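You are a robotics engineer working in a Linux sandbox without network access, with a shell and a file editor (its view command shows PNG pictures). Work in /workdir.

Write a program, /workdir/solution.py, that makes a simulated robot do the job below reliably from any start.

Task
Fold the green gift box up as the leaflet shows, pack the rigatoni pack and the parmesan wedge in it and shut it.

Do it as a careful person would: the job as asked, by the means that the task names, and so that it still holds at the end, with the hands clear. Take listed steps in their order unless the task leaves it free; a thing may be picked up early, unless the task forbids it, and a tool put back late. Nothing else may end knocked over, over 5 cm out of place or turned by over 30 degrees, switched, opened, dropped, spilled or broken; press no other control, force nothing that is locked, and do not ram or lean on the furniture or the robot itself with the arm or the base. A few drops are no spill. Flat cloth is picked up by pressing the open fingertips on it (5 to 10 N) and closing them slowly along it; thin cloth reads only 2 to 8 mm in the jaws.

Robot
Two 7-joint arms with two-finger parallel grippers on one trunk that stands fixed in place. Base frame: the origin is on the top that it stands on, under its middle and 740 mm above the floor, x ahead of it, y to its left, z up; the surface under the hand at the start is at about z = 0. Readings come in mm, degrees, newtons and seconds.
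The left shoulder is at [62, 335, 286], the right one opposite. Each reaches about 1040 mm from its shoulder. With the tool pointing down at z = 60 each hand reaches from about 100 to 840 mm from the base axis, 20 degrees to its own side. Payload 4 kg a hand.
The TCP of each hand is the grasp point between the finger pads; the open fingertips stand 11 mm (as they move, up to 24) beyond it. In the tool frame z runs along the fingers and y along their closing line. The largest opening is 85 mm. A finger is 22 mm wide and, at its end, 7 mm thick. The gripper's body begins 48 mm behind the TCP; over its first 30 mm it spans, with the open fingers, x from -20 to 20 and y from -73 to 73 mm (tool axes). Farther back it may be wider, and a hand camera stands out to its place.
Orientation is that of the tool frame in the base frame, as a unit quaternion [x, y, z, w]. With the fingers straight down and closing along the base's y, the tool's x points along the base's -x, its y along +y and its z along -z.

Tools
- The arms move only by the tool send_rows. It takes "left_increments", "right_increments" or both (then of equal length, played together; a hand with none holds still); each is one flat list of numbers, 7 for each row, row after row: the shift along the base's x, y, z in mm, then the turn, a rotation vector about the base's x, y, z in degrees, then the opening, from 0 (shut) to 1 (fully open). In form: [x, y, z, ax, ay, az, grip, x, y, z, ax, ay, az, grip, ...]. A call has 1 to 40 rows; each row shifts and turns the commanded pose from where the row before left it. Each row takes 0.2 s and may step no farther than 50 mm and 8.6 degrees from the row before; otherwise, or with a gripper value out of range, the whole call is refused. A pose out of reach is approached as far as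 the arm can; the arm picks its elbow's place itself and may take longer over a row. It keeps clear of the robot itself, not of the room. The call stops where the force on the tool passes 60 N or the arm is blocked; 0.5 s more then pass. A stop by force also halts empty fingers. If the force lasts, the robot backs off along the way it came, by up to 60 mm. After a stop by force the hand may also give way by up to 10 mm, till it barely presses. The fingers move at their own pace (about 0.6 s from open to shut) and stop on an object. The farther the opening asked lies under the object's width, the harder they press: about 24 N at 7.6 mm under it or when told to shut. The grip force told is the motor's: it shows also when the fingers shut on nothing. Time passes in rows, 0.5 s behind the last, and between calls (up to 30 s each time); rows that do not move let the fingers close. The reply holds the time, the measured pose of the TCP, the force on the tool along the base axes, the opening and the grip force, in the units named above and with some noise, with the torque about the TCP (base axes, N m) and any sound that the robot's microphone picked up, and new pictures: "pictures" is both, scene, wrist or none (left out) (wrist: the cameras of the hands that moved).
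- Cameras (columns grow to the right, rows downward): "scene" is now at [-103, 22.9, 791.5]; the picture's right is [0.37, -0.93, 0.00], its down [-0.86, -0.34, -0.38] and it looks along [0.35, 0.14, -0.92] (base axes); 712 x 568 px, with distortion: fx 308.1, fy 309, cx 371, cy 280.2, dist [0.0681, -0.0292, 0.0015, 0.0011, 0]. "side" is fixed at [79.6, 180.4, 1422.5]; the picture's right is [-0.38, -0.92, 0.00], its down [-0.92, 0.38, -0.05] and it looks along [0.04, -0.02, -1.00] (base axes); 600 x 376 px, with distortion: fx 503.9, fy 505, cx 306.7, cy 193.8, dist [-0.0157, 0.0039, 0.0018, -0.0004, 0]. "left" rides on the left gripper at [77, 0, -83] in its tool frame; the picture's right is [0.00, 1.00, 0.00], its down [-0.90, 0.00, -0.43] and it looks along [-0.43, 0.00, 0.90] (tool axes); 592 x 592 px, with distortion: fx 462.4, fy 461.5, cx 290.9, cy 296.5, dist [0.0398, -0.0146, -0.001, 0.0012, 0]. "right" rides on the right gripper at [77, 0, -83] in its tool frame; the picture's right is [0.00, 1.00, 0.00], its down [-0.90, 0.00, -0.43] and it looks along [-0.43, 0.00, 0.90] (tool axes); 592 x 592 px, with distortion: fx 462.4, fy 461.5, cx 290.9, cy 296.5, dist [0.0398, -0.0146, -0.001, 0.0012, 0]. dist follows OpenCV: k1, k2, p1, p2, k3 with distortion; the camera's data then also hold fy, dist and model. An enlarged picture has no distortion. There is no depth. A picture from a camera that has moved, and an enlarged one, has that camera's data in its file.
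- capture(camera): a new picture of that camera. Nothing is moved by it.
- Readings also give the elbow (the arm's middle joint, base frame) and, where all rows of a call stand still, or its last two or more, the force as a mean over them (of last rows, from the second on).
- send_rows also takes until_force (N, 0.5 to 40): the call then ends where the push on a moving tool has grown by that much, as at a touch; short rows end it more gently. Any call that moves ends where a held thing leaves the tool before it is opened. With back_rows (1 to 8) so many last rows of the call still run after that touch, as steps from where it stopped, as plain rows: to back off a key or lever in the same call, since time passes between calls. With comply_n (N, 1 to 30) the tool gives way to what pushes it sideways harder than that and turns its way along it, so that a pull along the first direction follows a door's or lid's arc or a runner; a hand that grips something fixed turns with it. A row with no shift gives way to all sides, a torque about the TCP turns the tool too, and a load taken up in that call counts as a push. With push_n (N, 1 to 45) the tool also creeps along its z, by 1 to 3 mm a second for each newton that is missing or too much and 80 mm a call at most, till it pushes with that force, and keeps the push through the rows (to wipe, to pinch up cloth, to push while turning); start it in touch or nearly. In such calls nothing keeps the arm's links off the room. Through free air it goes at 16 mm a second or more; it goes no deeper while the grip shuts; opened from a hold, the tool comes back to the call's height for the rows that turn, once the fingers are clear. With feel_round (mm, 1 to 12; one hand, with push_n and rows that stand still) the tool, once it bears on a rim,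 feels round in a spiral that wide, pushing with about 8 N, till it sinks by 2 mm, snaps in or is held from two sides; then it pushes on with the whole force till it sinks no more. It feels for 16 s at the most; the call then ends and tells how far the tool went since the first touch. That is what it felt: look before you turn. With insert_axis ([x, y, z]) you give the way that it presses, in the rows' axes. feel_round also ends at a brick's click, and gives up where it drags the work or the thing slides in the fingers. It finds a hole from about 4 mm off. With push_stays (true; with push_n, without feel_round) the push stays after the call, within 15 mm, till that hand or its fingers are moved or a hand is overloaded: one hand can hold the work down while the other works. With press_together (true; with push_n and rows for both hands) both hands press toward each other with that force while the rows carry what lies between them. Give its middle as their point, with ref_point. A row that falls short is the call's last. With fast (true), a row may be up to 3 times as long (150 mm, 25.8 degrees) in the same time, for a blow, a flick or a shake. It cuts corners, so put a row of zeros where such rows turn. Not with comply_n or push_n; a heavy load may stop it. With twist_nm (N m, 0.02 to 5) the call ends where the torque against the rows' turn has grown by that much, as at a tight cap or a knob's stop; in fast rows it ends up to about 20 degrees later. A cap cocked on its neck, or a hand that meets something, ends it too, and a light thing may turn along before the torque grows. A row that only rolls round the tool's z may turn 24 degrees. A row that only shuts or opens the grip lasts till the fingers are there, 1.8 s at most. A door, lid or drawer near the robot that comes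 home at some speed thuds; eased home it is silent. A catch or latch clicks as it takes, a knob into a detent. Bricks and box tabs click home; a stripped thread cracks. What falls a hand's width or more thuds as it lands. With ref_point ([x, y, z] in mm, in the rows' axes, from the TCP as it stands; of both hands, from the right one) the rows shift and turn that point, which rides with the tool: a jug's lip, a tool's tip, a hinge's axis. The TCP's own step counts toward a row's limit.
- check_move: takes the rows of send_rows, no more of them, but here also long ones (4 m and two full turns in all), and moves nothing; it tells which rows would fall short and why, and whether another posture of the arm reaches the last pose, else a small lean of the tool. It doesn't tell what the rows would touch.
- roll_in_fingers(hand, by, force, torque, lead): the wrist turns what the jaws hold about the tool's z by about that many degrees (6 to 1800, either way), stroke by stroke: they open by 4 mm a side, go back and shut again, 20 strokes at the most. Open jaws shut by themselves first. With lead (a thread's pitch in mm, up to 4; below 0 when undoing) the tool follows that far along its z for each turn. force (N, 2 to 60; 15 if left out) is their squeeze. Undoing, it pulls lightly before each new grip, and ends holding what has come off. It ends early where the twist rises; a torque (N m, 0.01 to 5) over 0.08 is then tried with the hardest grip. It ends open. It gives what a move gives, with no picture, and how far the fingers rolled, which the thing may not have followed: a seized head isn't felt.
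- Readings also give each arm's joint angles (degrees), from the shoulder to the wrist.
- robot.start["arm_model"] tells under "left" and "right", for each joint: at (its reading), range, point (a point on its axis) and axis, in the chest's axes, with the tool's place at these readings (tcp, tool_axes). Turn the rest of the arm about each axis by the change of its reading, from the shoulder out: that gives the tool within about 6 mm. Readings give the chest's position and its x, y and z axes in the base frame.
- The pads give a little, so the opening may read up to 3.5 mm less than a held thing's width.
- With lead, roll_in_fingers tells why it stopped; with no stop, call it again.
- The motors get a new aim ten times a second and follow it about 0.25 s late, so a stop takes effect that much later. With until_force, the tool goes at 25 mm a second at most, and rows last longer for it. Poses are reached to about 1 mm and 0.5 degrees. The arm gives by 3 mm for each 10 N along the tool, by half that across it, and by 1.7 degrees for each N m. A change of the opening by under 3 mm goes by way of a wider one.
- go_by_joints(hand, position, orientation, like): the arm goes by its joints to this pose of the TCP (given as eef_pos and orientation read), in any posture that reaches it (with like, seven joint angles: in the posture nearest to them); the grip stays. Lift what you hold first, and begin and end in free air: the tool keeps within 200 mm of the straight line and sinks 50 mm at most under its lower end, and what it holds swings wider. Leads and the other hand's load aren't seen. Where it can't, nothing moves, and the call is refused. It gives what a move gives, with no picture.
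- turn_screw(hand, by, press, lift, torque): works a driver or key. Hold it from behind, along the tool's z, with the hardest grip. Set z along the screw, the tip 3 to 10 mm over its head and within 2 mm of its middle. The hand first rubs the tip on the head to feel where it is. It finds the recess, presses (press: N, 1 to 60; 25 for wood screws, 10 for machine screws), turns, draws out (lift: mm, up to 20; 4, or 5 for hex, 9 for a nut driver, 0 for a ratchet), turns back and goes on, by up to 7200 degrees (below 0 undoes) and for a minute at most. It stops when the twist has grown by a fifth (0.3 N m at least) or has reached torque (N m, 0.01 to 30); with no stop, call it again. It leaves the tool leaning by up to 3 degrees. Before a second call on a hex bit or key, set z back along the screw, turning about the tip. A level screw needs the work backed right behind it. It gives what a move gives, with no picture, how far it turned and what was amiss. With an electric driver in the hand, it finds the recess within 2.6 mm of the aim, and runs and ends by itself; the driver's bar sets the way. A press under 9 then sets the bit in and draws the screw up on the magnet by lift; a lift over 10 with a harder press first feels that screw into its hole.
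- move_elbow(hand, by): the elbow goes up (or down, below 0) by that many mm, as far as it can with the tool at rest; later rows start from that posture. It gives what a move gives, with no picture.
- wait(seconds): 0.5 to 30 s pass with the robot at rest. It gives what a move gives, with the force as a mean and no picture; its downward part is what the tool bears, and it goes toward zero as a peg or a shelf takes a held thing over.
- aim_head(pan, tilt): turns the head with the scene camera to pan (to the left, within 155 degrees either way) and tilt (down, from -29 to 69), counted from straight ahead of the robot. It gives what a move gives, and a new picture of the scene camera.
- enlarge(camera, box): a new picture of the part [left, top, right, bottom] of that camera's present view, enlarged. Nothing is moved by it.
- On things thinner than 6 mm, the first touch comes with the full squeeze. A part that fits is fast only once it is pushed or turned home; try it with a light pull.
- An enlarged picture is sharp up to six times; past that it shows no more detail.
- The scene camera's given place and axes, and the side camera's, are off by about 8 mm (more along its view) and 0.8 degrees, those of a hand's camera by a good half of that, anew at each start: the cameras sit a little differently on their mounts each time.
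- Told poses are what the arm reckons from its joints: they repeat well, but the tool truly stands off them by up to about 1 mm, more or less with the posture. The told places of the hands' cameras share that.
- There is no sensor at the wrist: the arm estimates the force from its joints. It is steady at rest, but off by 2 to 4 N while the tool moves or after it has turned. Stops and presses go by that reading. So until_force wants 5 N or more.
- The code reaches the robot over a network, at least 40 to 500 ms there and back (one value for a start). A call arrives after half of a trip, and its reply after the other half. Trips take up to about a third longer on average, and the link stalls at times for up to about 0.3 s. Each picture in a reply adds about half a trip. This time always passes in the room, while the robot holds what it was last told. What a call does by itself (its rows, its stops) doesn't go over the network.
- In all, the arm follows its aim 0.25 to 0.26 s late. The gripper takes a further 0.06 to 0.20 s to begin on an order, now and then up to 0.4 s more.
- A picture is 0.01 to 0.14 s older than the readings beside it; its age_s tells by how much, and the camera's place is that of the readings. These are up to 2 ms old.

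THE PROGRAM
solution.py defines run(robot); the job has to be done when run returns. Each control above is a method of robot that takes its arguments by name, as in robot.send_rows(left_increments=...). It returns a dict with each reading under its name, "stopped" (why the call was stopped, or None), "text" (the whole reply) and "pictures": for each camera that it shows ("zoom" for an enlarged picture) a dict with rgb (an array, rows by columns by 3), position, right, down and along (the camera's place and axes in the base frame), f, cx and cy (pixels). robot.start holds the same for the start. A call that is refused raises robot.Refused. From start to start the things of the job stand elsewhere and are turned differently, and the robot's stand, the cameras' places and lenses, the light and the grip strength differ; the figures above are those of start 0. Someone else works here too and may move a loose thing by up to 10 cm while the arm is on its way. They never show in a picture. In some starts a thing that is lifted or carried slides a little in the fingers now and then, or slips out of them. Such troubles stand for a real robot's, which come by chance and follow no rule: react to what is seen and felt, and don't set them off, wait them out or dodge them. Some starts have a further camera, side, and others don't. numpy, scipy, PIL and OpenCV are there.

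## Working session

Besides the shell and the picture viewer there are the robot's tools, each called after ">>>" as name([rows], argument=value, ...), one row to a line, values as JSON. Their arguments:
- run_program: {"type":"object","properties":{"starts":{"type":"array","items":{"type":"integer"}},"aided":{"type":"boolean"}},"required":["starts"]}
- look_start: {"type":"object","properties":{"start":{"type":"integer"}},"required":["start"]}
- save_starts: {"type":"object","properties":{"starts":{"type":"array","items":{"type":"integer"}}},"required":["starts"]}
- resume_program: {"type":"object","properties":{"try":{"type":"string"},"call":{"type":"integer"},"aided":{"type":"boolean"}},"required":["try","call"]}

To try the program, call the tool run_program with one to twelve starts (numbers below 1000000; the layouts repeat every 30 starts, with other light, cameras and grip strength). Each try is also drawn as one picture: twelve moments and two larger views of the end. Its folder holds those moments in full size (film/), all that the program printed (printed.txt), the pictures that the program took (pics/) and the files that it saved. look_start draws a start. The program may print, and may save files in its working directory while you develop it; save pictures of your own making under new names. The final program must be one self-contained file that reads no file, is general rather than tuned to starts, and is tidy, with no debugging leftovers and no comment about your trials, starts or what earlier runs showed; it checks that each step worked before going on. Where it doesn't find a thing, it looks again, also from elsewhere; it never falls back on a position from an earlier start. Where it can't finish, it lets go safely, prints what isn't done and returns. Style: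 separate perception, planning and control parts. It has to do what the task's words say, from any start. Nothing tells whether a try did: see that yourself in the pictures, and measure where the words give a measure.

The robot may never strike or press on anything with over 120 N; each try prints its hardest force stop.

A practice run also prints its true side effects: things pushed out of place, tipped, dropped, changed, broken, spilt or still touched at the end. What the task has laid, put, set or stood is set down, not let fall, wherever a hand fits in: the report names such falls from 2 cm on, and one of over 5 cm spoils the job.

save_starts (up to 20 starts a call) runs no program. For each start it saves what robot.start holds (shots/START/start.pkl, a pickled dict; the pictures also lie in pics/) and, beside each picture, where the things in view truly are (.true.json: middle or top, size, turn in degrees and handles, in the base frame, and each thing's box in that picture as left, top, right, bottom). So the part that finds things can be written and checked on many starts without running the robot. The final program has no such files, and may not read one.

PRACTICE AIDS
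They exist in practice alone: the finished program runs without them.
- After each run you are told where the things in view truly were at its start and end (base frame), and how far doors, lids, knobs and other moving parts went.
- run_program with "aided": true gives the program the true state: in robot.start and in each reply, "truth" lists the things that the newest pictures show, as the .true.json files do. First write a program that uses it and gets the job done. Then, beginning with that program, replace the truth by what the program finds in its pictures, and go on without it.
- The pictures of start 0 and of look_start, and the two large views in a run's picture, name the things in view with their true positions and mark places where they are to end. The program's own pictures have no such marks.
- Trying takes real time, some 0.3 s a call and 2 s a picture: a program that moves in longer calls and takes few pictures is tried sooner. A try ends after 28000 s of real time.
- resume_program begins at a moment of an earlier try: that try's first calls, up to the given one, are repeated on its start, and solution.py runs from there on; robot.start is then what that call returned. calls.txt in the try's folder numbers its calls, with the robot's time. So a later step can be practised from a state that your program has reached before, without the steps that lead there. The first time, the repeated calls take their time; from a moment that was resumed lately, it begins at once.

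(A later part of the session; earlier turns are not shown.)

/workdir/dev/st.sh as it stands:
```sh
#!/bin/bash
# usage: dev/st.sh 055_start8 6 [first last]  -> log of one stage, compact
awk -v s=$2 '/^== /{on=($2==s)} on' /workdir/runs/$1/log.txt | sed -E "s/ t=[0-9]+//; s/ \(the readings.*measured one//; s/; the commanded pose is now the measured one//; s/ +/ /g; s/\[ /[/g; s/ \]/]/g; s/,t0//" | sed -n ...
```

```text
truly, at the end (base frame, mm): green gift box middle [304.0, 0.0, 2.0], turned -87.0 degrees; rigatoni pack middle [306.0, -1.0, 13.0], turned -87.0 degrees; green gift box inside top [308.0, 0.0, 3.0], turned -87.0 degrees; parmesan wedge middle [309.0, -8.0, 31.0], turned -87.0 degrees; green gift box left wall top middle [300.0, 85.0, 65.0], turned to 89.5 degrees (shut 90.0, open 0.0); green gift box right wall top middle [309.0, -85.0, 65.0], turned to 87.9 degrees (shut 90.0, open 0.0); green gift box left outer wall middle [300.0, 88.0, 33.0], turned to 89.6 degrees (shut 90.0, open 0.0); green gift box left lid wing middle [301.0, 75.0, 39.0], turned to 94.2 degrees (shut 90.0, open 0.0); green gift box left front ear middle [269.0, 83.0, 32.0], turned to 89.5 degrees (shut 90.0, open 0.0); green gift box left inner wall middle [300.0, 81.0, 34.0], turned to 89.9 degrees (shut 90.0, open 0.0); green gift box left back ear middle [329.0, 87.0, 31.0], turned to 89.5 degrees (shut 90.0, open 0.0); green gift box right outer wall middle [309.0, -88.0, 33.0], turned to 89.6 degrees (shut 90.0, open 0.0); green gift box right front ear middle [278.0, -87.0, 32.0], turned to 89.5 degrees (shut 90.0, open 0.0); green gift box right lid wing middle [309.0, -75.0, 39.0], turned to 94.0 degrees (shut 90.0, open 0.0); green gift box right inner wall middle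 [308.0, -81.0, 34.0], turned to 91.4 degrees (shut 90.0, open 0.0); green gift box right back ear middle [338.0, -83.0, 31.0], turned to 89.5 degrees (shut 90.0, open 0.0)
truly, parts that move: green gift box tuck flap turns from 90 (shut) to 0 (open) degrees: -0 at the start, -6.2 to 117.8 on the way, 88.3 at the end; green gift box right lid wing turns from 90 (shut) to 0 (open) degrees: 0 at the start, 0 to 158 on the way, 94 at the end; green gift box lid turns from 90 (shut) to 0 (open) degrees: -0 at the start, -42.7 to 91.3 on the way, 91.3 at the end; green gift box left lid wing turns from 90 (shut) to 0 (open) degrees: 0 at the start, -1 to 158.2 on the way, 94.2 at the end; green gift box right back ear turns from 90 (shut) to 0 (open) degrees: 0 at the start, -28.4 to 148.3 on the way, 89.5 at the end; green gift box back wall turns from 90 (shut) to 0 (open) degrees: -0 at the start, -0.1 to 148.4 on the way, 91.2 at the end; green gift box left back ear turns from 90 (shut) to 0 (open) degrees: 0 at the start, -28.4 to 145.5 on the way, 89.5 at the end; green gift box left outer wall turns from 90 (shut) to 0 (open) degrees: -0 at the start, -4.2 to 90.5 on the way, 89.6 at the end
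done 470

start 125: the program ran to its end; ended at 1450 s after 476 calls; force stops 0; side effects: none; picture: runs/065_start125/film.png
truly, at the start (base frame, mm): green gift box middle [108.0, -163.0, 2.0], turned -76.0 degrees; rigatoni pack middle [198.0, 126.0, 10.0], turned 94.0 degrees; green gift box inside top [112.0, -162.0, 3.0], turned -76.0 degrees; parmesan wedge middle [285.0, -415.0, 9.0], turned -40.0 degrees; leaflet middle [503.0, -150.0, 133.0], turned -83.0 degrees; green gift box tuck flap middle [350.0, -103.0, 2.0], turned to -0.0 degrees (shut 90.0, open 0.0); green gift box lid middle [272.0, -122.0, 2.0], turned to -0.0 degrees (shut 90.0, open 0.0); green gift box left lid wing middle [249.0, -25.0, 2.0], turned to 0.0 degrees (shut 90.0, open 0.0); green gift box right lid wing middle [297.0, -219.0, 2.0], turned to 0.0 degrees (shut 90.0, open 0.0)
truly, at the end (base frame, mm): green gift box middle [297.0, -1.0, 2.0], turned -90.0 degrees; rigatoni pack middle [298.0, 0.0, 13.0], turned 89.0 degrees; green gift box inside top [301.0, -1.0, 3.0], turned -90.0 degrees; parmesan wedge middle [300.0, 20.0, 31.0], turned 89.0 degrees; green gift box left wall top middle [297.0, 84.0, 64.0], turned to 93.1 degrees (shut 90.0, open 0.0); green gift box right wall top middle [296.0, -86.0, 65.0], turned to 89.3 degrees (shut 90.0, open 0.0); green gift box left outer wall middle [297.0, 87.0, 33.0], turned to 89.6 degrees (shut 90.0, open 0.0); green gift box left front ear middle [267.0, 84.0, 32.0], turned to 89.5 degrees (shut 90.0, open 0.0); green gift box left lid wing middle [298.0, 74.0, 39.0], turned to 94.2 degrees (shut 90.0, open 0.0); green gift box left inner wall middle [297.0, 80.0, 33.0], turned to 86.3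 degrees (shut 90.0, open 0.0); green gift box left back ear middle [327.0, 84.0, 31.0], turned to 89.5 degrees (shut 90.0, open 0.0); green gift box right outer wall middle [296.0, -90.0, 33.0], turned to 89.6 degrees (shut 90.0, open 0.0); green gift box right lid wing middle [297.0, -76.0, 39.0], turned to 94.1 degrees (shut 90.0, open 0.0); green gift box right front ear middle [266.0, -86.0, 32.0], turned to 89.5 degrees (shut 90.0, open 0.0); green gift box right inner wall middle [296.0, -83.0, 34.0], turned to 90.0 degrees (shut 90.0, open 0.0); green gift box right back ear middle [326.0, -86.0, 31.0], turned to 89.5 degrees (shut 90.0, open 0.0)
truly, parts that move: green gift box tuck flap turns from 90 (shut) to 0 (open) degrees: -0 at the start, -7.5 to 118.6 on the way, 88.3 at the end; green gift box lid turns from 90 (shut) to 0 (open) degrees: -0 at the start, -42.6 to 91.3 on the way, 91.3 at the end; green gift box left lid wing turns from 90 (shut) to 0 (open) degrees: 0 at the start, 0 to 158.3 on the way, 94.2 at the end; green gift box right lid wing turns from 90 (shut) to 0 (open) degrees: 0 at the start, -1.4 to 158 on the way, 94.1 at the end; green gift box left back ear turns from 90 (shut) to 0 (open) degrees: 0 at the start, -27.8 to 147 on the way, 89.5 at the end; green gift box left inner wall turns from 90 (shut) to 0 (open) degrees: 0 at the start, -0.2 to 136 on the way, 86.3 at the end; green gift box left wall top turns from 90 (shut) to 0 (open) degrees: 0 at the start, 0 to 94.9 on the way, 93.1 at the end; green gift box left outer wall turns from 90 (shut) to 0 (open) degrees: -0 at the start, -0.1 to 90.5 on the way, 89.6 at the end
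done 475

start 146: the program ran to its end; ended at 1382 s after 500 calls; force stops 0; side effects: none; picture: runs/065_start146/film.png
truly, at the start (base frame, mm): green gift box middle [65.0, -173.0, 2.0], turned -86.0 degrees; rigatoni pack middle [395.0, 155.0, 10.0], turned 17.0 degrees; green gift box inside top [69.0, -173.0, 3.0], turned -86.0 degrees; parmesan wedge middle [262.0, -402.0, 9.0], turned 26.0 degrees; leaflet middle [505.0, -201.0, 133.0], turned -85.0 degrees; green gift box tuck flap middle [314.0, -154.0, 2.0], turned to -0.0 degrees (shut 90.0, open 0.0); green gift box left lid wing middle [227.0, -60.0, 2.0], turned to 0.0 degrees (shut 90.0, open 0.0); green gift box lid middle [234.0, -160.0, 2.0], turned to -0.0 degrees (shut 90.0, open 0.0); green gift box left back ear middle [141.0, -58.0, 2.0], turned to 0.0 degrees (shut 90.0, open 0.0); green gift box back wall middle [150.0, -167.0, 2.0], turned to -0.0 degrees (shut 90.0, open 0.0); green gift box right lid wing middle [242.0, -260.0, 2.0], turned to 0.0 degrees (shut 90.0, open 0.0); green gift box left outer wall middle [56.0, -53.0, 2.0], turned to -0.0 degrees (shut 90.0, open 0.0); green gift box left inner wall middle [51.0, 16.0, 2.0], turned to 0.0 degrees (shut 90.0, open 0.0); green gift box right back ear middle [157.0, -275.0, 2.0], turned to 0.0 degrees (shut 90.0, open 0.0)
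truly, at the end (base frame, mm): green gift box middle [298.0, -2.0, 2.0], turned -90.0 degrees; rigatoni pack middle [299.0, -2.0, 13.0], turned 90.0 degrees; green gift box inside top [302.0, -2.0, 3.0], turned -90.0 degrees; parmesan wedge middle [300.0, 18.0, 31.0], turned 90.0 degrees; green gift box left wall top middle [298.0, 83.0, 65.0], turned to 90.8 degrees (shut 90.0, open 0.0); green gift box right wall top middle [298.0, -87.0, 65.0], turned to 88.8 degrees (shut 90.0, open 0.0); green gift box left outer wall middle [298.0, 87.0, 33.0], turned to 89.6 degrees (shut 90.0, open 0.0); green gift box left front ear middle [267.0, 83.0, 32.0], turned to 89.5 degrees (shut 90.0, open 0.0); green gift box left lid wing middle [299.0, 73.0, 39.0], turned to 94.6 degrees (shut 90.0, open 0.0); green gift box left inner wall middle [298.0, 80.0, 33.0], turned to 88.6 degrees (shut 90.0, open 0.0); green gift box left back ear middle [327.0, 83.0, 31.0], turned to 89.5 degrees (shut 90.0, open 0.0); green gift box right outer wall middle [298.0, -90.0, 33.0], turned to 89.6 degrees (shut 90.0, open 0.0); green gift box right lid wing middle [299.0, -77.0, 39.0], turned to 94.8 degrees (shut 90.0, open 0.0); green gift box right front ear middle [267.0, -87.0, 32.0], turned to 89.5 degrees (shut 90.0, open 0.0); green gift box right inner wall middle [298.0, -83.0, 34.0], turned to 90.6 degrees (shut 90.0, open 0.0); green gift box right back ear middle [327.0, -87.0, 31.0], turned to 89.5 degrees (shut 90.0, open 0.0)
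truly, parts that move: green gift box tuck flap turns from 90 (shut) to 0 (open) degrees: -0 at the start, -6.5 to 118.9 on the way, 88.3 at the end; green gift box left lid wing turns from 90 (shut) to 0 (open) degrees: 0 at the start, 0 to 158.8 on the way, 94.6 at the end; green gift box lid turns from 90 (shut) to 0 (open) degrees: -0 at the start, -41.8 to 91.3 on the way, 91.3 at the end; green gift box left back ear turns from 90 (shut) to 0 (open) degrees: 0 at the start, -27.8 to 149 on the way, 89.5 at the end; green gift box back wall turns from 90 (shut) to 0 (open) degrees: -0 at the start, -0.1 to 148.2 on the way, 91.2 at the end; green gift box right lid wing turns from 90 (shut) to 0 (open) degrees: 0 at the start, -1.4 to 159.4 on the way, 94.8 at the end; green gift box left outer wall turns from 90 (shut) to 0 (open) degrees: -0 at the start, -0.1 to 90.5 on the way, 89.6 at the end; green gift box left inner wall turns from 90 (shut) to 0 (open) degrees: 0 at the start, 0 to 135.8 on the way, 88.6 at the end
done 499

start 148: the program ran to its end; ended at 1222 s after 441 calls; force stops 0; side effects: none; picture: runs/065_start148/film.png
truly, at the start (base frame, mm): green gift box middle [91.0, -164.0, 2.0], turned -76.0 degrees; rigatoni pack middle [400.0, 57.0, 10.0], turned -6.0 degrees; green gift box inside top [95.0, -163.0, 3.0], turned -76.0 degrees; parmesan wedge middle [254.0, -401.0, 9.0], turned -39.0 degrees; green gift box tuck flap middle [334.0, -104.0, 2.0], turned to -0.0 degrees (shut 90.0, open 0.0); green gift box left lid wing middle [232.0, -26.0, 2.0], turned to 0.0 degrees (shut 90.0, open 0.0); green gift box lid middle [256.0, -123.0, 2.0], turned to -0.0 degrees (shut 90.0, open 0.0); leaflet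 middle [531.0, -246.0, 133.0], turned -89.0 degrees; green gift box left back ear middle [147.0, -38.0, 2.0], turned to 0.0 degrees (shut 90.0, open 0.0); green gift box right lid wing middle [280.0, -221.0, 2.0], turned to 0.0 degrees (shut 90.0, open 0.0); green gift box back wall middle [175.0, -143.0, 2.0], turned to -0.0 degrees (shut 90.0, open 0.0); green gift box right back ear middle [199.0, -249.0, 2.0], turned to 0.0 degrees (shut 90.0, open 0.0); green gift box left outer wall middle [63.0, -47.0, 2.0], turned to -0.0 degrees (shut 90.0, open 0.0); green gift box right inner wall middle [136.0, -347.0, 2.0], turned to 0.0 degrees (shut 90.0, open 0.0); green gift box left inner wall middle [46.0, 20.0, 2.0], turned to 0.0 degrees (shut 90.0, open 0.0); green gift box right wall top middle [128.0, -314.0, 2.0], turned to 0.0 degrees (shut 90.0, open 0.0)
truly, at the end (base frame, mm): green gift box middle [296.0, -1.0, 2.0], turned -89.0 degrees; rigatoni pack middle [296.0, 0.0, 13.0], turned 90.0 degrees; green gift box inside top [300.0, -1.0, 3.0], turned -89.0 degrees; parmesan wedge middle [299.0, 20.0, 31.0], turned 91.0 degrees; green gift box left wall top middle [295.0, 84.0, 65.0], turned to 87.3 degrees (shut 90.0, open 0.0); green gift box right wall top middle [298.0, -86.0, 65.0], turned to 88.0 degrees (shut 90.0, open 0.0); green gift box left outer wall middle [295.0, 88.0, 33.0], turned to 89.6 degrees (shut 90.0, open 0.0); green gift box left lid wing middle [296.0, 75.0, 39.0], turned to 93.8 degrees (shut 90.0, open 0.0); green gift box left front ear middle [264.0, 84.0, 32.0], turned to 89.5 degrees (shut 90.0, open 0.0); green gift box left inner wall middle [295.0, 81.0, 34.0], turned to 92.0 degrees (shut 90.0, open 0.0); green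 gift box left back ear middle [324.0, 85.0, 31.0], turned to 89.5 degrees (shut 90.0, open 0.0); green gift box right outer wall middle [298.0, -89.0, 33.0], turned to 89.6 degrees (shut 90.0, open 0.0); green gift box right front ear middle [267.0, -86.0, 32.0], turned to 89.5 degrees (shut 90.0, open 0.0); green gift box right lid wing middle [299.0, -76.0, 39.0], turned to 95.3 degrees (shut 90.0, open 0.0); green gift box right inner wall middle [298.0, -82.0, 34.0], turned to 91.3 degrees (shut 90.0, open 0.0); green gift box right back ear middle [327.0, -85.0, 31.0], turned to 89.5 degrees (shut 90.0, open 0.0)
truly, parts that move: green gift box tuck flap turns from 90 (shut) to 0 (open) degrees: -0 at the start, -7.3 to 118.2 on the way, 88.3 at the end; green gift box left lid wing turns from 90 (shut) to 0 (open) degrees: 0 at the start, 0 to 158.1 on the way, 93.8 at the end; green gift box lid turns from 90 (shut) to 0 (open) degrees: -0 at the start, -41.5 to 91.3 on the way, 91.3 at the end; green gift box left back ear turns from 90 (shut) to 0 (open) degrees: 0 at the start, -27.8 to 147.6 on the way, 89.5 at the end; green gift box right lid wing turns from 90 (shut) to 0 (open) degrees: 0 at the start, -0.8 to 160 on the way, 95.3 at the end; green gift box back wall turns from 90 (shut) to 0 (open) degrees: -0 at the start, -0.1 to 148.2 on the way, 91.2 at the end; green gift box right back ear turns from 90 (shut) to 0 (open) degrees: 0 at the start, -27.8 to 146.4 on the way, 89.5 at the end; green gift box left outer wall turns from 90 (shut) to 0 (open) degrees: -0 at the start, -0.1 to 90.5 on the way, 89.6 at the end
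done 440

start 138: the program ran to its end; ended at 1355 s after 456 calls; force stops 0; side effects: none; picture: runs/065_start138/film.png
truly, at the start (base frame, mm): green gift box middle [110.0, -117.0, 2.0], turned -88.0 degrees; rigatoni pack middle [177.0, 226.0, 10.0], turned -142.0 degrees; green gift box inside top [114.0, -117.0, 3.0], turned -88.0 degrees; parmesan wedge middle [292.0, -472.0, 9.0], turned -169.0 degrees; leaflet middle [519.0, -194.0, 133.0], turned -92.0 degrees; green gift box tuck flap middle [359.0, -109.0, 2.0], turned to -0.0 degrees (shut 90.0, open 0.0); green gift box left lid wing middle [276.0, -11.0, 2.0], turned to 0.0 degrees (shut 90.0, open 0.0); green gift box lid middle [279.0, -111.0, 2.0], turned to -0.0 degrees (shut 90.0, open 0.0)
truly, at the end (base frame, mm): green gift box middle [305.0, -3.0, 2.0], turned -87.0 degrees; rigatoni pack middle [308.0, -4.0, 13.0], turned 93.0 degrees; green gift box inside top [309.0, -3.0, 3.0], turned -87.0 degrees; parmesan wedge middle [312.0, -12.0, 31.0], turned -87.0 degrees; green gift box left wall top middle [301.0, 82.0, 65.0], turned to 90.2 degrees (shut 90.0, open 0.0); green gift box right wall top middle [310.0, -88.0, 65.0], turned to 82.3 degrees (shut 90.0, open 0.0); green gift box left outer wall middle [301.0, 85.0, 33.0], turned to 89.6 degrees (shut 90.0, open 0.0); green gift box left lid wing middle [303.0, 72.0, 39.0], turned to 94.5 degrees (shut 90.0, open 0.0); green gift box left front ear middle [270.0, 80.0, 32.0], turned to 89.5 degrees (shut 90.0, open 0.0); green gift box left inner wall middle [301.0, 78.0, 34.0], turned to 89.1 degrees (shut 90.0, open 0.0); green gift box left back ear middle [330.0, 83.0, 31.0], turned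 to 89.5 degrees (shut 90.0, open 0.0); green gift box right front ear middle [279.0, -90.0, 32.0], turned to 89.5 degrees (shut 90.0, open 0.0); green gift box right outer wall middle [310.0, -92.0, 33.0], turned to 89.6 degrees (shut 90.0, open 0.0); green gift box right lid wing middle [311.0, -79.0, 39.0], turned to 93.6 degrees (shut 90.0, open 0.0); green gift box right inner wall middle [310.0, -84.0, 34.0], turned to 97.0 degrees (shut 90.0, open 0.0); green gift box right back ear middle [340.0, -87.0, 31.0], turned to 89.5 degrees (shut 90.0, open 0.0)
truly, parts that move: green gift box tuck flap turns from 90 (shut) to 0 (open) degrees: -0 at the start, -6.3 to 125 on the way, 88.3 at the end; green gift box left lid wing turns from 90 (shut) to 0 (open) degrees: 0 at the start, 0 to 158.7 on the way, 94.5 at the end; green gift box lid turns from 90 (shut) to 0 (open) degrees: -0 at the start, -43.1 to 91.3 on the way, 91.3 at the end; green gift box left inner wall turns from 90 (shut) to 0 (open) degrees: 0 at the start, -0.1 to 138.9 on the way, 89.1 at the end; green gift box left back ear turns from 90 (shut) to 0 (open) degrees: 0 at the start, -31.5 to 147.9 on the way, 89.5 at the end; green gift box left wall top turns from 90 (shut) to 0 (open) degrees: 0 at the start, 0 to 92 on the way, 90.2 at the end; green gift box left outer wall turns from 90 (shut) to 0 (open) degrees: -0 at the start, -0.1 to 90.5 on the way, 89.6 at the end; green gift box back wall turns from 90 (shut) to 0 (open) degrees: -0 at the start, -0.1 to 149.1 on the way, 91.2 at the end
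done 455

start 120: the program ran to its end; ended at 1285 s after 458 calls; force stops 0; side effects: none; picture: runs/065_start120/film.png
truly, at the start (base frame, mm): green gift box middle [137.0, 143.0, 2.0], turned -119.0 degrees; rigatoni pack middle [251.0, 497.0, 10.0], turned -178.0 degrees; green gift box inside top [140.0, 141.0, 3.0], turned -119.0 degrees; parmesan wedge middle [159.0, -188.0, 9.0], turned -145.0 degrees; leaflet middle [501.0, 77.0, 133.0], turned -87.0 degrees; green gift box tuck flap middle [356.0, 24.0, 2.0], turned to -0.0 degrees (shut 90.0, open 0.0); green gift box lid middle [285.0, 62.0, 2.0], turned to -0.0 degrees (shut 90.0, open 0.0); green gift box left lid wing middle [333.0, 150.0, 2.0], turned to 0.0 degrees (shut 90.0, open 0.0); green gift box back wall middle [212.0, 102.0, 2.0], turned to -0.0 degrees (shut 90.0, open 0.0); green gift box right lid wing middle [237.0, -26.0, 2.0], turned to 0.0 degrees (shut 90.0, open 0.0); green gift box left back ear middle [262.0, 198.0, 2.0], turned to 0.0 degrees (shut 90.0, open 0.0); green gift box right back ear middle [158.0, 8.0, 2.0], turned to 0.0 degrees (shut 90.0, open 0.0); green gift box left outer wall middle [194.0, 249.0, 2.0], turned to -0.0 degrees (shut 90.0, open 0.0); green gift box left wall top middle [211.0, 279.0, 2.0], turned to 0.0 degrees (shut 90.0, open 0.0); green gift box left inner wall middle [227.0, 309.0, 2.0], turned to 0.0 degrees (shut 90.0, open 0.0); green gift box right outer wall middle [79.0, 38.0, 2.0], turned to -0.0 degrees (shut 90.0, open 0.0)
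truly, at the end (base frame, mm): green gift box middle [295.0, 0.0, 2.0], turned -90.0 degrees; rigatoni pack middle [296.0, -1.0, 13.0], turned 90.0 degrees; green gift box inside top [299.0, 0.0, 3.0], turned -90.0 degrees; parmesan wedge middle [300.0, -11.0, 31.0], turned -88.0 degrees; green gift box left wall top middle [294.0, 85.0, 64.0], turned to 91.6 degrees (shut 90.0, open 0.0); green gift box right wall top middle [295.0, -85.0, 65.0], turned to 87.0 degrees (shut 90.0, open 0.0); green gift box left outer wall middle [294.0, 89.0, 33.0], turned to 89.6 degrees (shut 90.0, open 0.0); green gift box left lid wing middle [296.0, 75.0, 39.0], turned to 95.2 degrees (shut 90.0, open 0.0); green gift box left front ear middle [264.0, 85.0, 32.0], turned to 89.5 degrees (shut 90.0, open 0.0); green gift box left inner wall middle [294.0, 82.0, 33.0], turned to 87.8 degrees (shut 90.0, open 0.0); green gift box left back ear middle [324.0, 85.0, 31.0], turned to 89.5 degrees (shut 90.0, open 0.0); green gift box right outer wall middle [295.0, -88.0, 33.0], turned to 89.6 degrees (shut 90.0, open 0.0); green gift box right lid wing middle [296.0, -75.0, 39.0], turned to 94.3 degrees (shut 90.0, open 0.0); green gift box right front ear middle [264.0, -85.0, 32.0], turned to 89.5 degrees (shut 90.0, open 0.0); green gift box right inner wall middle [295.0, -81.0, 34.0], turned to 92.3 degrees (shut 90.0, open 0.0); green gift box right back ear middle [325.0, -85.0, 31.0], turned to 89.5 degrees (shut 90.0, open 0.0)
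truly, parts that move: green gift box tuck flap turns from 90 (shut) to 0 (open) degrees: -0 at the start, -6.2 to 120.8 on the way, 88.3 at the end; green gift box lid turns from 90 (shut) to 0 (open) degrees: -0 at the start, -42.8 to 91.3 on the way, 91.3 at the end; green gift box left lid wing turns from 90 (shut) to 0 (open) degrees: 0 at the start, -1.7 to 159.5 on the way, 95.2 at the end; green gift box back wall turns from 90 (shut) to 0 (open) degrees: -0 at the start, -0.1 to 148.2 on the way, 91.2 at the end; green gift box right lid wing turns from 90 (shut) to 0 (open) degrees: 0 at the start, 0 to 158.8 on the way, 94.3 at the end; green gift box left back ear turns from 90 (shut) to 0 (open) degrees: 0 at the start, -27.8 to 146.7 on the way, 89.5 at the end; green gift box right back ear turns from 90 (shut) to 0 (open) degrees: 0 at the start, -27.8 to 147.4 on the way, 89.5 at the end; green gift box left outer wall turns from 90 (shut) to 0 (open) degrees: -0 at the start, -5.7 to 90.5 on the way, 89.6 at the end
fold the right ears: it found no way there; nothing moved
done 457

start 139: the program ran to its end; ended at 1274 s after 445 calls; force stops 0; side effects: none; picture: runs/065_start139/film.png
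truly, at the start (base frame, mm): green gift box middle [141.0, 154.0, 2.0], turned -115.0 degrees; rigatoni pack middle [230.0, 464.0, 10.0], turned 98.0 degrees; green gift box inside top [144.0, 152.0, 3.0], turned -115.0 degrees; parmesan wedge middle [148.0, -103.0, 9.0], turned -172.0 degrees; leaflet middle [530.0, 205.0, 133.0], turned -89.0 degrees; green gift box tuck flap middle [367.0, 50.0, 2.0], turned to -0.0 degrees (shut 90.0, open 0.0); green gift box lid middle [295.0, 83.0, 2.0], turned to -0.0 degrees (shut 90.0, open 0.0); green gift box left lid wing middle [337.0, 174.0, 2.0], turned to 0.0 degrees (shut 90.0, open 0.0); green gift box right lid wing middle [253.0, -8.0, 2.0], turned to 0.0 degrees (shut 90.0, open 0.0); green gift box back wall middle [218.0, 118.0, 2.0], turned to -0.0 degrees (shut 90.0, open 0.0); green gift box left back ear middle [262.0, 218.0, 2.0], turned to 0.0 degrees (shut 90.0, open 0.0); green gift box right back ear middle [172.0, 20.0, 2.0], turned to 0.0 degrees (shut 90.0, open 0.0); green gift box left outer wall middle [191.0, 263.0, 2.0], turned to -0.0 degrees (shut 90.0, open 0.0); green gift box left wall top middle [205.0, 295.0, 2.0], turned to 0.0 degrees (shut 90.0, open 0.0); green gift box right outer wall middle [91.0, 45.0, 2.0], turned to -0.0 degrees (shut 90.0, open 0.0); green gift box left inner wall middle [220.0, 326.0, 2.0], turned to 0.0 degrees (shut 90.0, open 0.0)
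truly, at the end (base frame, mm): green gift box middle [301.0, -2.0, 2.0], turned -91.0 degrees; rigatoni pack middle [303.0, -1.0, 13.0], turned -93.0 degrees; green gift box inside top [305.0, -2.0, 3.0], turned -91.0 degrees; parmesan wedge middle [307.0, -12.0, 31.0], turned -90.0 degrees; green gift box left wall top middle [302.0, 84.0, 65.0], turned to 89.5 degrees (shut 90.0, open 0.0); green gift box right wall top middle [300.0, -87.0, 65.0], turned to 87.8 degrees (shut 90.0, open 0.0); green gift box left outer wall middle [302.0, 87.0, 33.0], turned to 89.6 degrees (shut 90.0, open 0.0); green gift box left front ear middle [271.0, 84.0, 32.0], turned to 89.5 degrees (shut 90.0, open 0.0); green gift box left lid wing middle [303.0, 73.0, 39.0], turned to 94.6 degrees (shut 90.0, open 0.0); green gift box left inner wall middle [302.0, 80.0, 34.0], turned to 89.9 degrees (shut 90.0, open 0.0); green gift box left back ear middle [332.0, 83.0, 31.0], turned to 89.5 degrees (shut 90.0, open 0.0); green gift box right outer wall middle [300.0, -90.0, 33.0], turned to 89.6 degrees (shut 90.0, open 0.0); green gift box right lid wing middle [301.0, -77.0, 39.0], turned to 94.4 degrees (shut 90.0, open 0.0); green gift box right front ear middle [270.0, -86.0, 32.0], turned to 89.5 degrees (shut 90.0, open 0.0); green gift box right inner wall middle [300.0, -83.0, 34.0], turned to 91.5 degrees (shut 90.0, open 0.0); green gift box right back ear middle [330.0, -87.0, 31.0], turned to 89.5 degrees (shut 90.0, open 0.0)
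truly, parts that move: green gift box tuck flap turns from 90 (shut) to 0 (open) degrees: -0 at the start, -5.1 to 120.2 on the way, 88.3 at the end; green gift box lid turns from 90 (shut) to 0 (open) degrees: -0 at the start, -42.5 to 91.3 on the way, 91.3 at the end; green gift box left lid wing turns from 90 (shut) to 0 (open) degrees: 0 at the start, -0.5 to 159.1 on the way, 94.6 at the end; green gift box right lid wing turns from 90 (shut) to 0 (open) degrees: 0 at the start, 0 to 158.5 on the way, 94.4 at the end; green gift box back wall turns from 90 (shut) to 0 (open) degrees: -0 at the start, -0.1 to 148.3 on the way, 91.2 at the end; green gift box left back ear turns from 90 (shut) to 0 (open) degrees: 0 at the start, -27.9 to 146.4 on the way, 89.5 at the end; green gift box right back ear turns from 90 (shut) to 0 (open) degrees: 0 at the start, -27.9 to 148.3 on the way, 89.5 at the end; green gift box left outer wall turns from 90 (shut) to 0 (open) degrees: -0 at the start, -5 to 90.5 on the way, 89.6 at the end
done 444
```

```bash
cd /workdir; W=200 dev/st.sh 065_start142 2 | head -40; echo; W=240 dev/st.sh 065_start144 7 | head -50; echo; W=200 dev/st.sh 065_start130 14
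```

```text
== 2 take the parmesan wedge out of the blank's way call 12
 FOOD parmesan wedge ('right', 'scene', 'left') [152.5 -155.6 146.5] None
 FOOD parmesan wedge ['right'] [147.2 -147.8 146.3] None
 FOOD parmesan wedge ['right'] [157.4 -149.8 146.8] None
 FOOD parmesan wedge ['right'] [146.8 -148.1 146.7] None
 FOOD parmesan wedge ['right'] [157.3 -149.4 146.9] None
 FOOD parmesan wedge ['right'] [146.8 -148.3 146.8] None
 FOOD parmesan wedge ['right'] [157.4 -149.8 146.7] None
 FOOD parmesan wedge ['right'] [146.5 -147.8 146.8] None
 FOOD parmesan wedge ['right'] [143.7 -146.1 146.6] None
 FOOD parmesan wedge ['right'] [157.4 -149.6 146.9] None
TROUBLE the parmesan wedge could not be closed in on |l e=[0.1 0.2 0.] F=[0 3 0] w=85.2 q=[3 -4 5 122 0 62 1] ey=337 |r e=[-0.3 0.6 -0.3] F=[0 3 -1] w=85.2 q=[11 31 9 129 -31 60 170] ey=-295
 LOOK 1 call 53 seen 128.8 141.9 -17.8
 FOOD parmesan wedge ('right', 'scene', 'left') [152.4 -155.7 146.5] None
 FOOD parmesan wedge ['right'] [147.2 -147.9 146.3] None
 FOOD parmesan wedge ['right'] [157.6 -149.5 146.9] None
 FOOD parmesan wedge ['right'] [146.6 -148.1 147.] None
 FOOD parmesan wedge ['right'] [143.2 -146. 146.4] None
 FOOD parmesan wedge ['right'] [157.5 -149.7 146.7] None
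 FOOD parmesan wedge ['right'] [146.9 -148. 146.7] None
 FOOD parmesan wedge ['right'] [157.6 -150. 146.7] None
 FOOD parmesan wedge ['right'] [146.7 -147.8 146.5] None
 FOOD parmesan wedge ['right'] [157.8 -149.4 146.7] None
TROUBLE the parmesan wedge could not be closed in on |l e=[-0.3 0. -0.4] F=[2 2 -2] w=85.2 q=[3 -4 4 122 0 62 1] ey=337 |r e=[-0.6 0.3 -0.5] F=[-2 3 -1] w=85.2 q=[10 31 8 128 -30 60 169] ey=-297
 LOOK 2 call 94 seen 128.6 141.7 -17.8
 FOOD parmesan wedge ('right', 'scene', 'left') [153.4 -155.7 146.2] None
 FOOD parmesan wedge ['right'] [148.3 -148. 146.3] None
 FOOD parmesan wedge ['right'] [143.7 -145.8 146.3] None
 FOOD parmesan wedge ['right'] [157.5 -149.8 146.9] None
 FOOD parmesan wedge ['right'] [147. -148.1 146.8] None
 FOOD parmesan wedge ['right'] [143.6 -146. 146.4] None
 FOOD parmesan wedge ['right'] [157.5 -149.6 146.5] None
 FOOD parmesan wedge ['right'] [147. -147.9 146.7] None
 FOOD parmesan wedge ['right'] [143.6 -145.6 146.5] None
 FOOD parmesan wedge ['right'] [157.5 -149.7 146.7] None
TROUBLE the parmesan wedge could not be closed in on |l e=[-0.1 0. -0.1] F=[1 2 1] w=85.2 q=[2 -4 4 122 0 62 1] ey=337 |r e=[-0.3 -0.2 -0.1] F=[-2 1 -1] w=85.2 q=[11 31 9 129 -31 60 170] ey=-295
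 LOOK 3 call 131 seen 128.9 142.0 -17.8
 FOOD parmesan wedge ('right', 'scene', 'left') [152.4 -155.5 146.6] None
 FOOD parmesan wedge ['right'] [147.5 -147.7 146.5] None
 FOOD parmesan wedge ['right'] [143.6 -145.7 146.6] None

== 7 fold the front wall call 156
hold |r e=[-0.4 0.5 14.8] F=[-6 -3 37] w=0.0 q=[20 44 -32 132 -22 -13 150] ey=-234
 ! 165 send_rows stopped in row 2 (right hand): the force on the tool passed its limit at 60 N (the readings are from after the stop); the commanded pose is now the me
TROUBLE stopped in row 2 (right hand): the force on the tool passed its limit at 60 N |l e=[0. 0. 0.] F=[0 0 -1] w=84.8 q=[68 35 -3 136 20 9 90] ey=109 |r e=[0. 0. 0.] F=[0 2 5] w=0.0 q=[20 44 -32 132 -21 -13 149] ey=-235
 LOOK 11 call 176 seen 289.5 57.6 -0.8 F -2
hold |r e=[0.2 0.3 15.] F=[-8 -3 36] w=0.0 q=[20 44 -31 132 -22 -12 150] ey=-235
 ! 185 send_rows stopped in row 3 (right hand): the force on the tool passed its limit at 60 N (the readings are from after the stop); the commanded pose is now the me
TROUBLE stopped in row 3 (right hand): the force on the tool passed its limit at 60 N |l e=[0. 0. 0.] F=[1 0 2] w=84.8 q=[64 35 -7 136 30 10 81] ey=115 |r e=[0. 0. 0.] F=[-1 2 6] w=0.0 q=[20 44 -32 132 -22 -13 150] ey=-236
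 LOOK 12 call 196 seen 293.4 57.7 -1.2 F -3
hold |r e=[0.3 -0.1 15.] F=[-7 -3 38] w=0.0 q=[20 44 -31 131 -22 -12 150] ey=-236
front table 0.7 felt 63.2 held True |l e=[-4.4 1.8 0.] F=[-11 1 1] w=84.8
let go |l e=[0.4 0.4 0.3] F=[1 0 -1] w=84.8
again |l e=[-0.8 -0.8 1.1] F=[-3 -1 1] w=15.2
130 |l e=[-0.2 0.3 1.3] F=[-3 0 2] w=14.7
140 |l e=[-0.5 0.1 2.5] F=[-2 0 4] w=14.7
148 |l e=[-1.4 0.8 3.8] F=[-6 1 11] w=15.2
156 |l e=[-2.1 1.2 6.3] F=[-8 3 15] w=15.2
held |l e=[0. 0.5 3.6] F=[-4 1 8] w=14.7
 LOOK 13 call 218 seen 293.7 57.5 -2.0 B 83 L -20
 RIM front 90.0 0.74

== 14 pack the parmesan wedge call 365
 FOOD parmesan wedge ('right', 'scene', 'left') [275.6 -361.4 217.1] None
 FOOD parmesan wedge ['right'] [276.6 -361.6 217.5] None
 FOOD parmesan wedge ['right'] [275.5 -361.7 217.6] None
grip parmesan wedge |r e=[0.7 1.2 1.3] F=[-1 -2 2] w=35.5 q=[9 32 11 141 2 15 37] ey=-300
 ! 378 send_rows stopped in row 4 (right hand): the held thing left the tool
TROUBLE stopped in row 4 (right hand): the held thing left the tool |l e=[0. 0. 0.] F=[0 1 1] w=85.0 q=[19 -5 19 122 2 63 -1] ey=346 |r e=[0. 0. 0.] F=[0 -1 2] w=0.0 q=[45 30 4 132 14 24 37] ey=-184
 LOOK 29 call 384 seen 286.7 0.4 0.6
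 FOOD parmesan wedge ('right', 'scene', 'left') [284.9 -235.8 256.8] None
 FOOD parmesan wedge ['right'] [285. -236.4 255.6] None
 FOOD parmesan wedge ['right'] [284.6 -236.7 255.6] None
grip parmesan wedge |r e=[0.2 0.6 1.8] F=[0 -2 2] w=35.1 q=[30 31 4 141 10 12 39] ey=-227
carried |r e=[-0.1 -0.3 1.] F=[0 0 -1] w=35.1 q=[36 29 0 136 13 19 41] ey=-214
 LOOK 30 call 400 seen 286.7 0.1 0.1
 ! 401 send_rows stopped in row 11 (right hand): the held thing left the tool
TROUBLE stopped in row 11 (right hand): the held thing left the tool |l e=[0. 0. 0.] F=[-1 -1 0] w=85.0 q=[17 -4 18 122 1 62 -1] ey=344 |r e=[0. 0. 0.] F=[-1 1 0] w=0.0 q=[53 31 -6 107 8 47 27] ey=-16
 LOOK 31 call 407 seen 286.7 0.3 0.5
```

```bash
cd /workdir && W=220 dev/st.sh 065_start144 10 | head; W=220 dev/st.sh 065_start120 8 | head -20;  W=220 dev/st.sh 065_start120 9 | head -20; sed -n 120,200p dev/truth.py
```

```text
== 10 stand the walls upright call 297
TROUBLE it found no way there; nothing moved |l e=[-0.2 0.3 -0.] F=[0 -1 -1] w=0.0 q=[125 17 117 125 163 -64 -1] ey=214 |r e=[-0.4 -0.1 -0.5] F=[1 1 2] w=85.1 q=[40 -2 11 125 0 57 151] ey=-343
 LOOK 21 call 308 seen 269.7 -55.7 -0.2
 LOOK 22 call 316 seen 262.4 54.9 0.0 L -23
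 RIM front 90.0 0.81
hold |l e=[0. -0.1 11.8] F=[-3 0 35] w=85.6 q=[42 34 0 139 2 7 136] ey=175
 LOOK 23 call 322 seen 262.5 55.0 -0.0
pulled |r e=[-7.4 -0.4 7.2] F=[-16 -3 18] w=2.9
pulled |r e=[1.8 0. 0.4] F=[6 -2 3] w=3.2
 LOOK 24 call 331 seen 263.9 54.4 0.5 B 86 L -20
== 8 fold the left ears call 143
 RIM left front ear 28.0 0.05
 RIM left back ear 94.0 0.04
 LOOK 8 call 151 seen 286.6 -54.2 0.2 L -22
 RIM front 90.0 0.85
hold |r e=[0.2 0.8 11.9] F=[-4 -3 33] w=85.6 q=[34 35 -8 135 25 11 116] ey=-201
 LOOK 9 call 156 seen 286.7 -54.4 0.2
entry |l e=[0. -0. 0.3] F=[2 0 2] w=0.0 q=[1 32 0 136 -86 39 -9] ey=332
start |l e=[1.1 2.5 0.3] F=[3 8 6] w=0.0 q=[13 43 -2 136 -115 38 10] ey=271
bent |l e=[-0.3 0.3 0.2] F=[0 1 -1] w=0.0 q=[10 40 -21 137 -117 18 -59] ey=288
out |l e=[-0.1 0.6 1.] F=[0 -1 0] w=0.0 q=[-1 32 -1 136 -85 38 -10] ey=338
ear 152 |l e=[0.7 0.4 0.6] F=[2 1 1] w=0.0
ear free |l e=[-0.5 -0.5 0.1] F=[-1 -2 -2] w=0.0
ear 152 |l e=[-0.5 -0.1 0.7] F=[-2 3 -2] w=0.0 q=[91 41 44 129 104 -18 15] ey=51
ear free |l e=[0.2 0.1 0.1] F=[0 0 -1] w=0.0
 LOOK 10 call 178 seen 287.1 -54.0 0.2 B 78 L -21
 RIM front 82.0 0.9
 RIM left front ear 86.0 0.86
 RIM left back ear 86.0 0.58
== 9 fold the right ears call 178
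 RIM right front ear 26.0 0.04
 RIM right back ear 100.0 0.02
 LOOK 11 call 186 seen 280.0 55.9 -0.1 L -21
 RIM front 90.0 0.87
TROUBLE it found no way there; nothing moved |l e=[0.3 0.2 -0.] F=[0 2 0] w=0.0 q=[123 19 116 125 162 -65 0] ey=205 |r e=[0.1 -0.3 -0.4] F=[0 0 1] w=26.0 q=[28 -3 -1 123 0 60 -118] ey=-345
 LOOK 12 call 198 seen 280.0 55.9 -0.1
 RIM right front ear 126.0 0.05
 RIM right back ear 94.0 0.04
hold |l e=[0.3 -0.1 12.1] F=[-4 2 35] w=85.6 q=[40 34 0 136 -1 9 141] ey=180
 LOOK 13 call 204 seen 280.1 55.9 -0.1
entry |r e=[-0.1 -0.4 0.2] F=[0 0 -3] w=0.0 q=[1 31 1 137 -87 39 -8] ey=-331
start |r e=[0.2 0.2 -0.1] F=[0 0 -2] w=0.0 q=[14 44 -2 137 -116 39 12] ey=-266
bent |r e=[-0.2 -1. 0.1] F=[0 -3 0] w=0.0 q=[10 40 -22 138 -119 18 -57] ey=-286
out |r e=[-0. -0.4 0.8] F=[-1 -1 -1] w=0.0 q=[-1 31 -2 137 -87 37 -8] ey=-339
ear 152 |r e=[0.9 -0.6 -0.3] F=[0 -1 0] w=0.0
ear free |r e=[-0.1 0.1 -0.1] F=[1 -1 -1] w=0.0
ear 152 |r e=[-0.1 -0.7 0.3] F=[-2 -1 0] w=0.0 q=[93 42 46 129 104 -20 14] ey=-48
ear free |r e=[-0. -0.1 0.2] F=[-2 0 0] w=0.0
 LOOK 14 call 226 seen 280.4 55.5 -0.0 B 79 L -21
        t = true_box(s.robot.last); log('  CALIB err %.1f %.1f %.1f' % (b.x - t.x, b.y - t.y, b.yaw - t.yaw), *s.errors.values())
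        return t if s.cheat else b
    def leaflet_foot(s, box):
        f = RealEyes.leaflet_foot(s, box); t = true_things(s.robot.last).get('leaflet')
        if t: log('  FOOT %.0f true %.0f y %.0f yaw %.0f' % (f, t['centre'][0] - 96.5, t['centre'][1], wrapped(t['yaw'] + 90)))
        return f
    def food(s, food, cameras, near=None):
        f = RealEyes.food(s, food, cameras, near); t = true_things(s.robot.last).get(food.name)
        log('  FOOD', food.name, cameras, f and np.array([f.x, f.y, f.yaw]), t and f and (Frame(*t['centre'][:2], t['yaw']).local([f.x, f.y]), round(wrapped(2 * (f.yaw - t['yaw'])) / 2)))
        return f


def dev_run(robot, cheat=False, first=0, last=99, setup=None, attempts=2):
    global Eyes, ATTEMPTS
    robot = Spy(robot); DevEyes.cheat = cheat; Eyes = DevEyes; ATTEMPTS = attempts
    job = Job(robot)
    if setup: setup(job)
    for i, stage in enumerate(job.stages()):
        if not first <= i <= last: continue
        log('==', i, stage.name, 'call', robot.n)
        pickle.dump(dict(box=job.box and (job.box.x, job.box.y, job.box.yaw, job.box.folds), foot=job.foot, worker=job.worker, errors=dict(job.eyes.errors), call=robot.n), open(f'state{i:02d}.pkl', 'wb'))
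        try: done = job.attempt(stage)
        except Exception as e: log(traceback.format_exc()); print(repr(e)[:200]); done = False
        if not done: print('FAILED', i, stage.name, 'call', robot.n); log('FAILED'); break
    else:
        if last > 20: job.hands.wait(30); job.look(); show(job.hands, 'later')
        print('done', robot.n); log('DONE')
    job.leave()


def resumed(robot, run, stage):
    """A job with the knowledge that `run` had at the start of `stage`."""
    global Eyes
    Eyes = DevEyes; robot = Spy(robot); job = Job(robot); d = STATES[run, stage]
    job.box = d['box'] and Box(*d['box']); job.foot, job.worker = d['foot'], d['worker']
    job.eyes.errors.update({k: np.array(v) for k, v in d['errors'].items()})
    if stage > 3: job.eyes.reaches = (12.0, 6.0, 3.0, 2.5)
    return job
```

```bash
cd /workdir && grep -l "TROUBLE.*left the tool" runs/0[5-6]*/log.txt | while read f; do echo $f; awk '/^==/{s=$0} /TROUBLE.*left the tool/{print "   ",s, substr($0,1,70)}' $f; done; echo; grep -h "^grip\|^carried |.*F=.*w=[345]\|^in " runs/065_start130/log.txt | cut -c1-90; echo; for f in runs/06[235]*/log.txt; do grep -h "^grip parm\|^in |r" $f | sed -E 's/.*w=([0-9.]+).*/\1/' | tr '\n' ' '; echo -n "| "; done; echo; sed -n 186,200p runs/065_start120/calls.txt | cut -c1-200; sed -n 372,404p runs/065_start130/calls.txt | cut -c1-140
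```

```text
runs/055_start20/log.txt
    == 2 take the parmesan wedge out of the blank's way call 12 TROUBLE stopped in row 12 (right hand): the held thing left the tool; 
    == 2 take the parmesan wedge out of the blank's way call 12 TROUBLE stopped in row 3 (right hand): the held thing left the tool; t
    == 14 pack the parmesan wedge call 385 TROUBLE stopped in row 3 (right hand): the held thing left the tool; t
    == 14 pack the parmesan wedge call 385 TROUBLE stopped in row 1 (right hand): the held thing left the tool; t
runs/056_start0/log.txt
    == 14 pack the parmesan wedge call 309 TROUBLE stopped in row 7 (right hand): the held thing left the tool; t
runs/058_start42/log.txt
    == 14 pack the parmesan wedge call 412 TROUBLE stopped in row 10 (right hand): the held thing left the tool; 
runs/065_start130/log.txt
    == 14 pack the parmesan wedge call 365 TROUBLE stopped in row 4 (right hand): the held thing left the tool; t
    == 14 pack the parmesan wedge call 365 TROUBLE stopped in row 11 (right hand): the held thing left the tool; 

grip parmesan wedge t=64 |r e=[-0.1  0.3  2. ] F=[ 0 -1  1] w=35.5 q=[ 57  34  -4 130  38 
grip rigatoni pack t=945 |l e=[1.5 0.3 4.1] F=[ 1  1 -1] w=54.2 q=[-25  39  27 129 -14  35
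in t=963 |l e=[ 0.7 -1.   3.5] F=[1 1 0] w=54.2 q=[59 45 -6 95 15 60 16] ey=80
grip parmesan wedge t=987 |r e=[0.7 1.2 1.3] F=[-1 -2  2] w=35.5 q=[  9  32  11 141   2  1
grip parmesan wedge t=1026 |r e=[0.2 0.6 1.8] F=[ 0 -2  2] w=35.1 q=[ 30  31   4 141  10  

36.7 37.1 | 36.3 36.3 | 34.6 37.2 | 36.5 35.3 | 36.8 | 37.7 35.1 | 37.1 34.3 | 36.3 34.5 | 38.4 35.2 | 39.9 36.9 | 38.4 | 38.5 | 35.5 36.0 | 38.0 37.5 | 35.2 | 35.6 37.6 | | 38.1 | 37.9 | 38.4 | 38.4 | 38.3 | 36.0 | 34.3 37.4 | 35.6 36.3 | 39.1 | 37.6 35.7 | 35.3 35.7 | 35.5 35.5 35.1 | 35.1 | 36.8 35.5 | 36.6 35.9 | | 36.5 36.8 | 38.3 | 38.7 | 
186 496.2 s enlarge
187 497.8 s send_rows
188 507.8 s go_by_joints
189 509.7 s send_rows
190 510.7 s send_rows
191 519.9 s go_by_joints
192 520.9 s send_rows
193 526.4 s go_by_joints
194 528.2 s send_rows
195 528.5 s enlarge
196 531.2 s send_rows
197 537.5 s go_by_joints
198 548.2 s go_by_joints
199 550.0 s send_rows
200 552.2 s send_rows
372 987.1 s send_rows
373 988.3 s send_rows
374 989.3 s move_elbow
375 992.7 s send_rows
376 993.7 s move_elbow
377 995.9 s send_rows
378 999.8 s send_rows
379 1001.1 s send_rows
380 1002.1 s send_rows
381 1007.5 s go_by_joints
382 1009.8 s send_rows
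383 1010.1 s enlarge
384 1011.4 s send_rows
385 1011.6 s capture
386 1013.3 s send_rows
387 1018.0 s go_by_joints
388 1019.4 s send_rows
389 1019.6 s capture
390 1021.2 s send_rows
391 1021.4 s capture
392 1024.2 s send_rows
393 1026.2 s send_rows
394 1027.4 s send_rows
395 1028.4 s move_elbow
396 1031.0 s send_rows
397 1032.0 s move_elbow
398 1033.2 s send_rows
399 1033.4 s enlarge
400 1037.5 s send_rows
401 1040.8 s send_rows
402 1043.2 s send_rows
403 1045.0 s send_rows
404 1050.4 s go_by_joints
```

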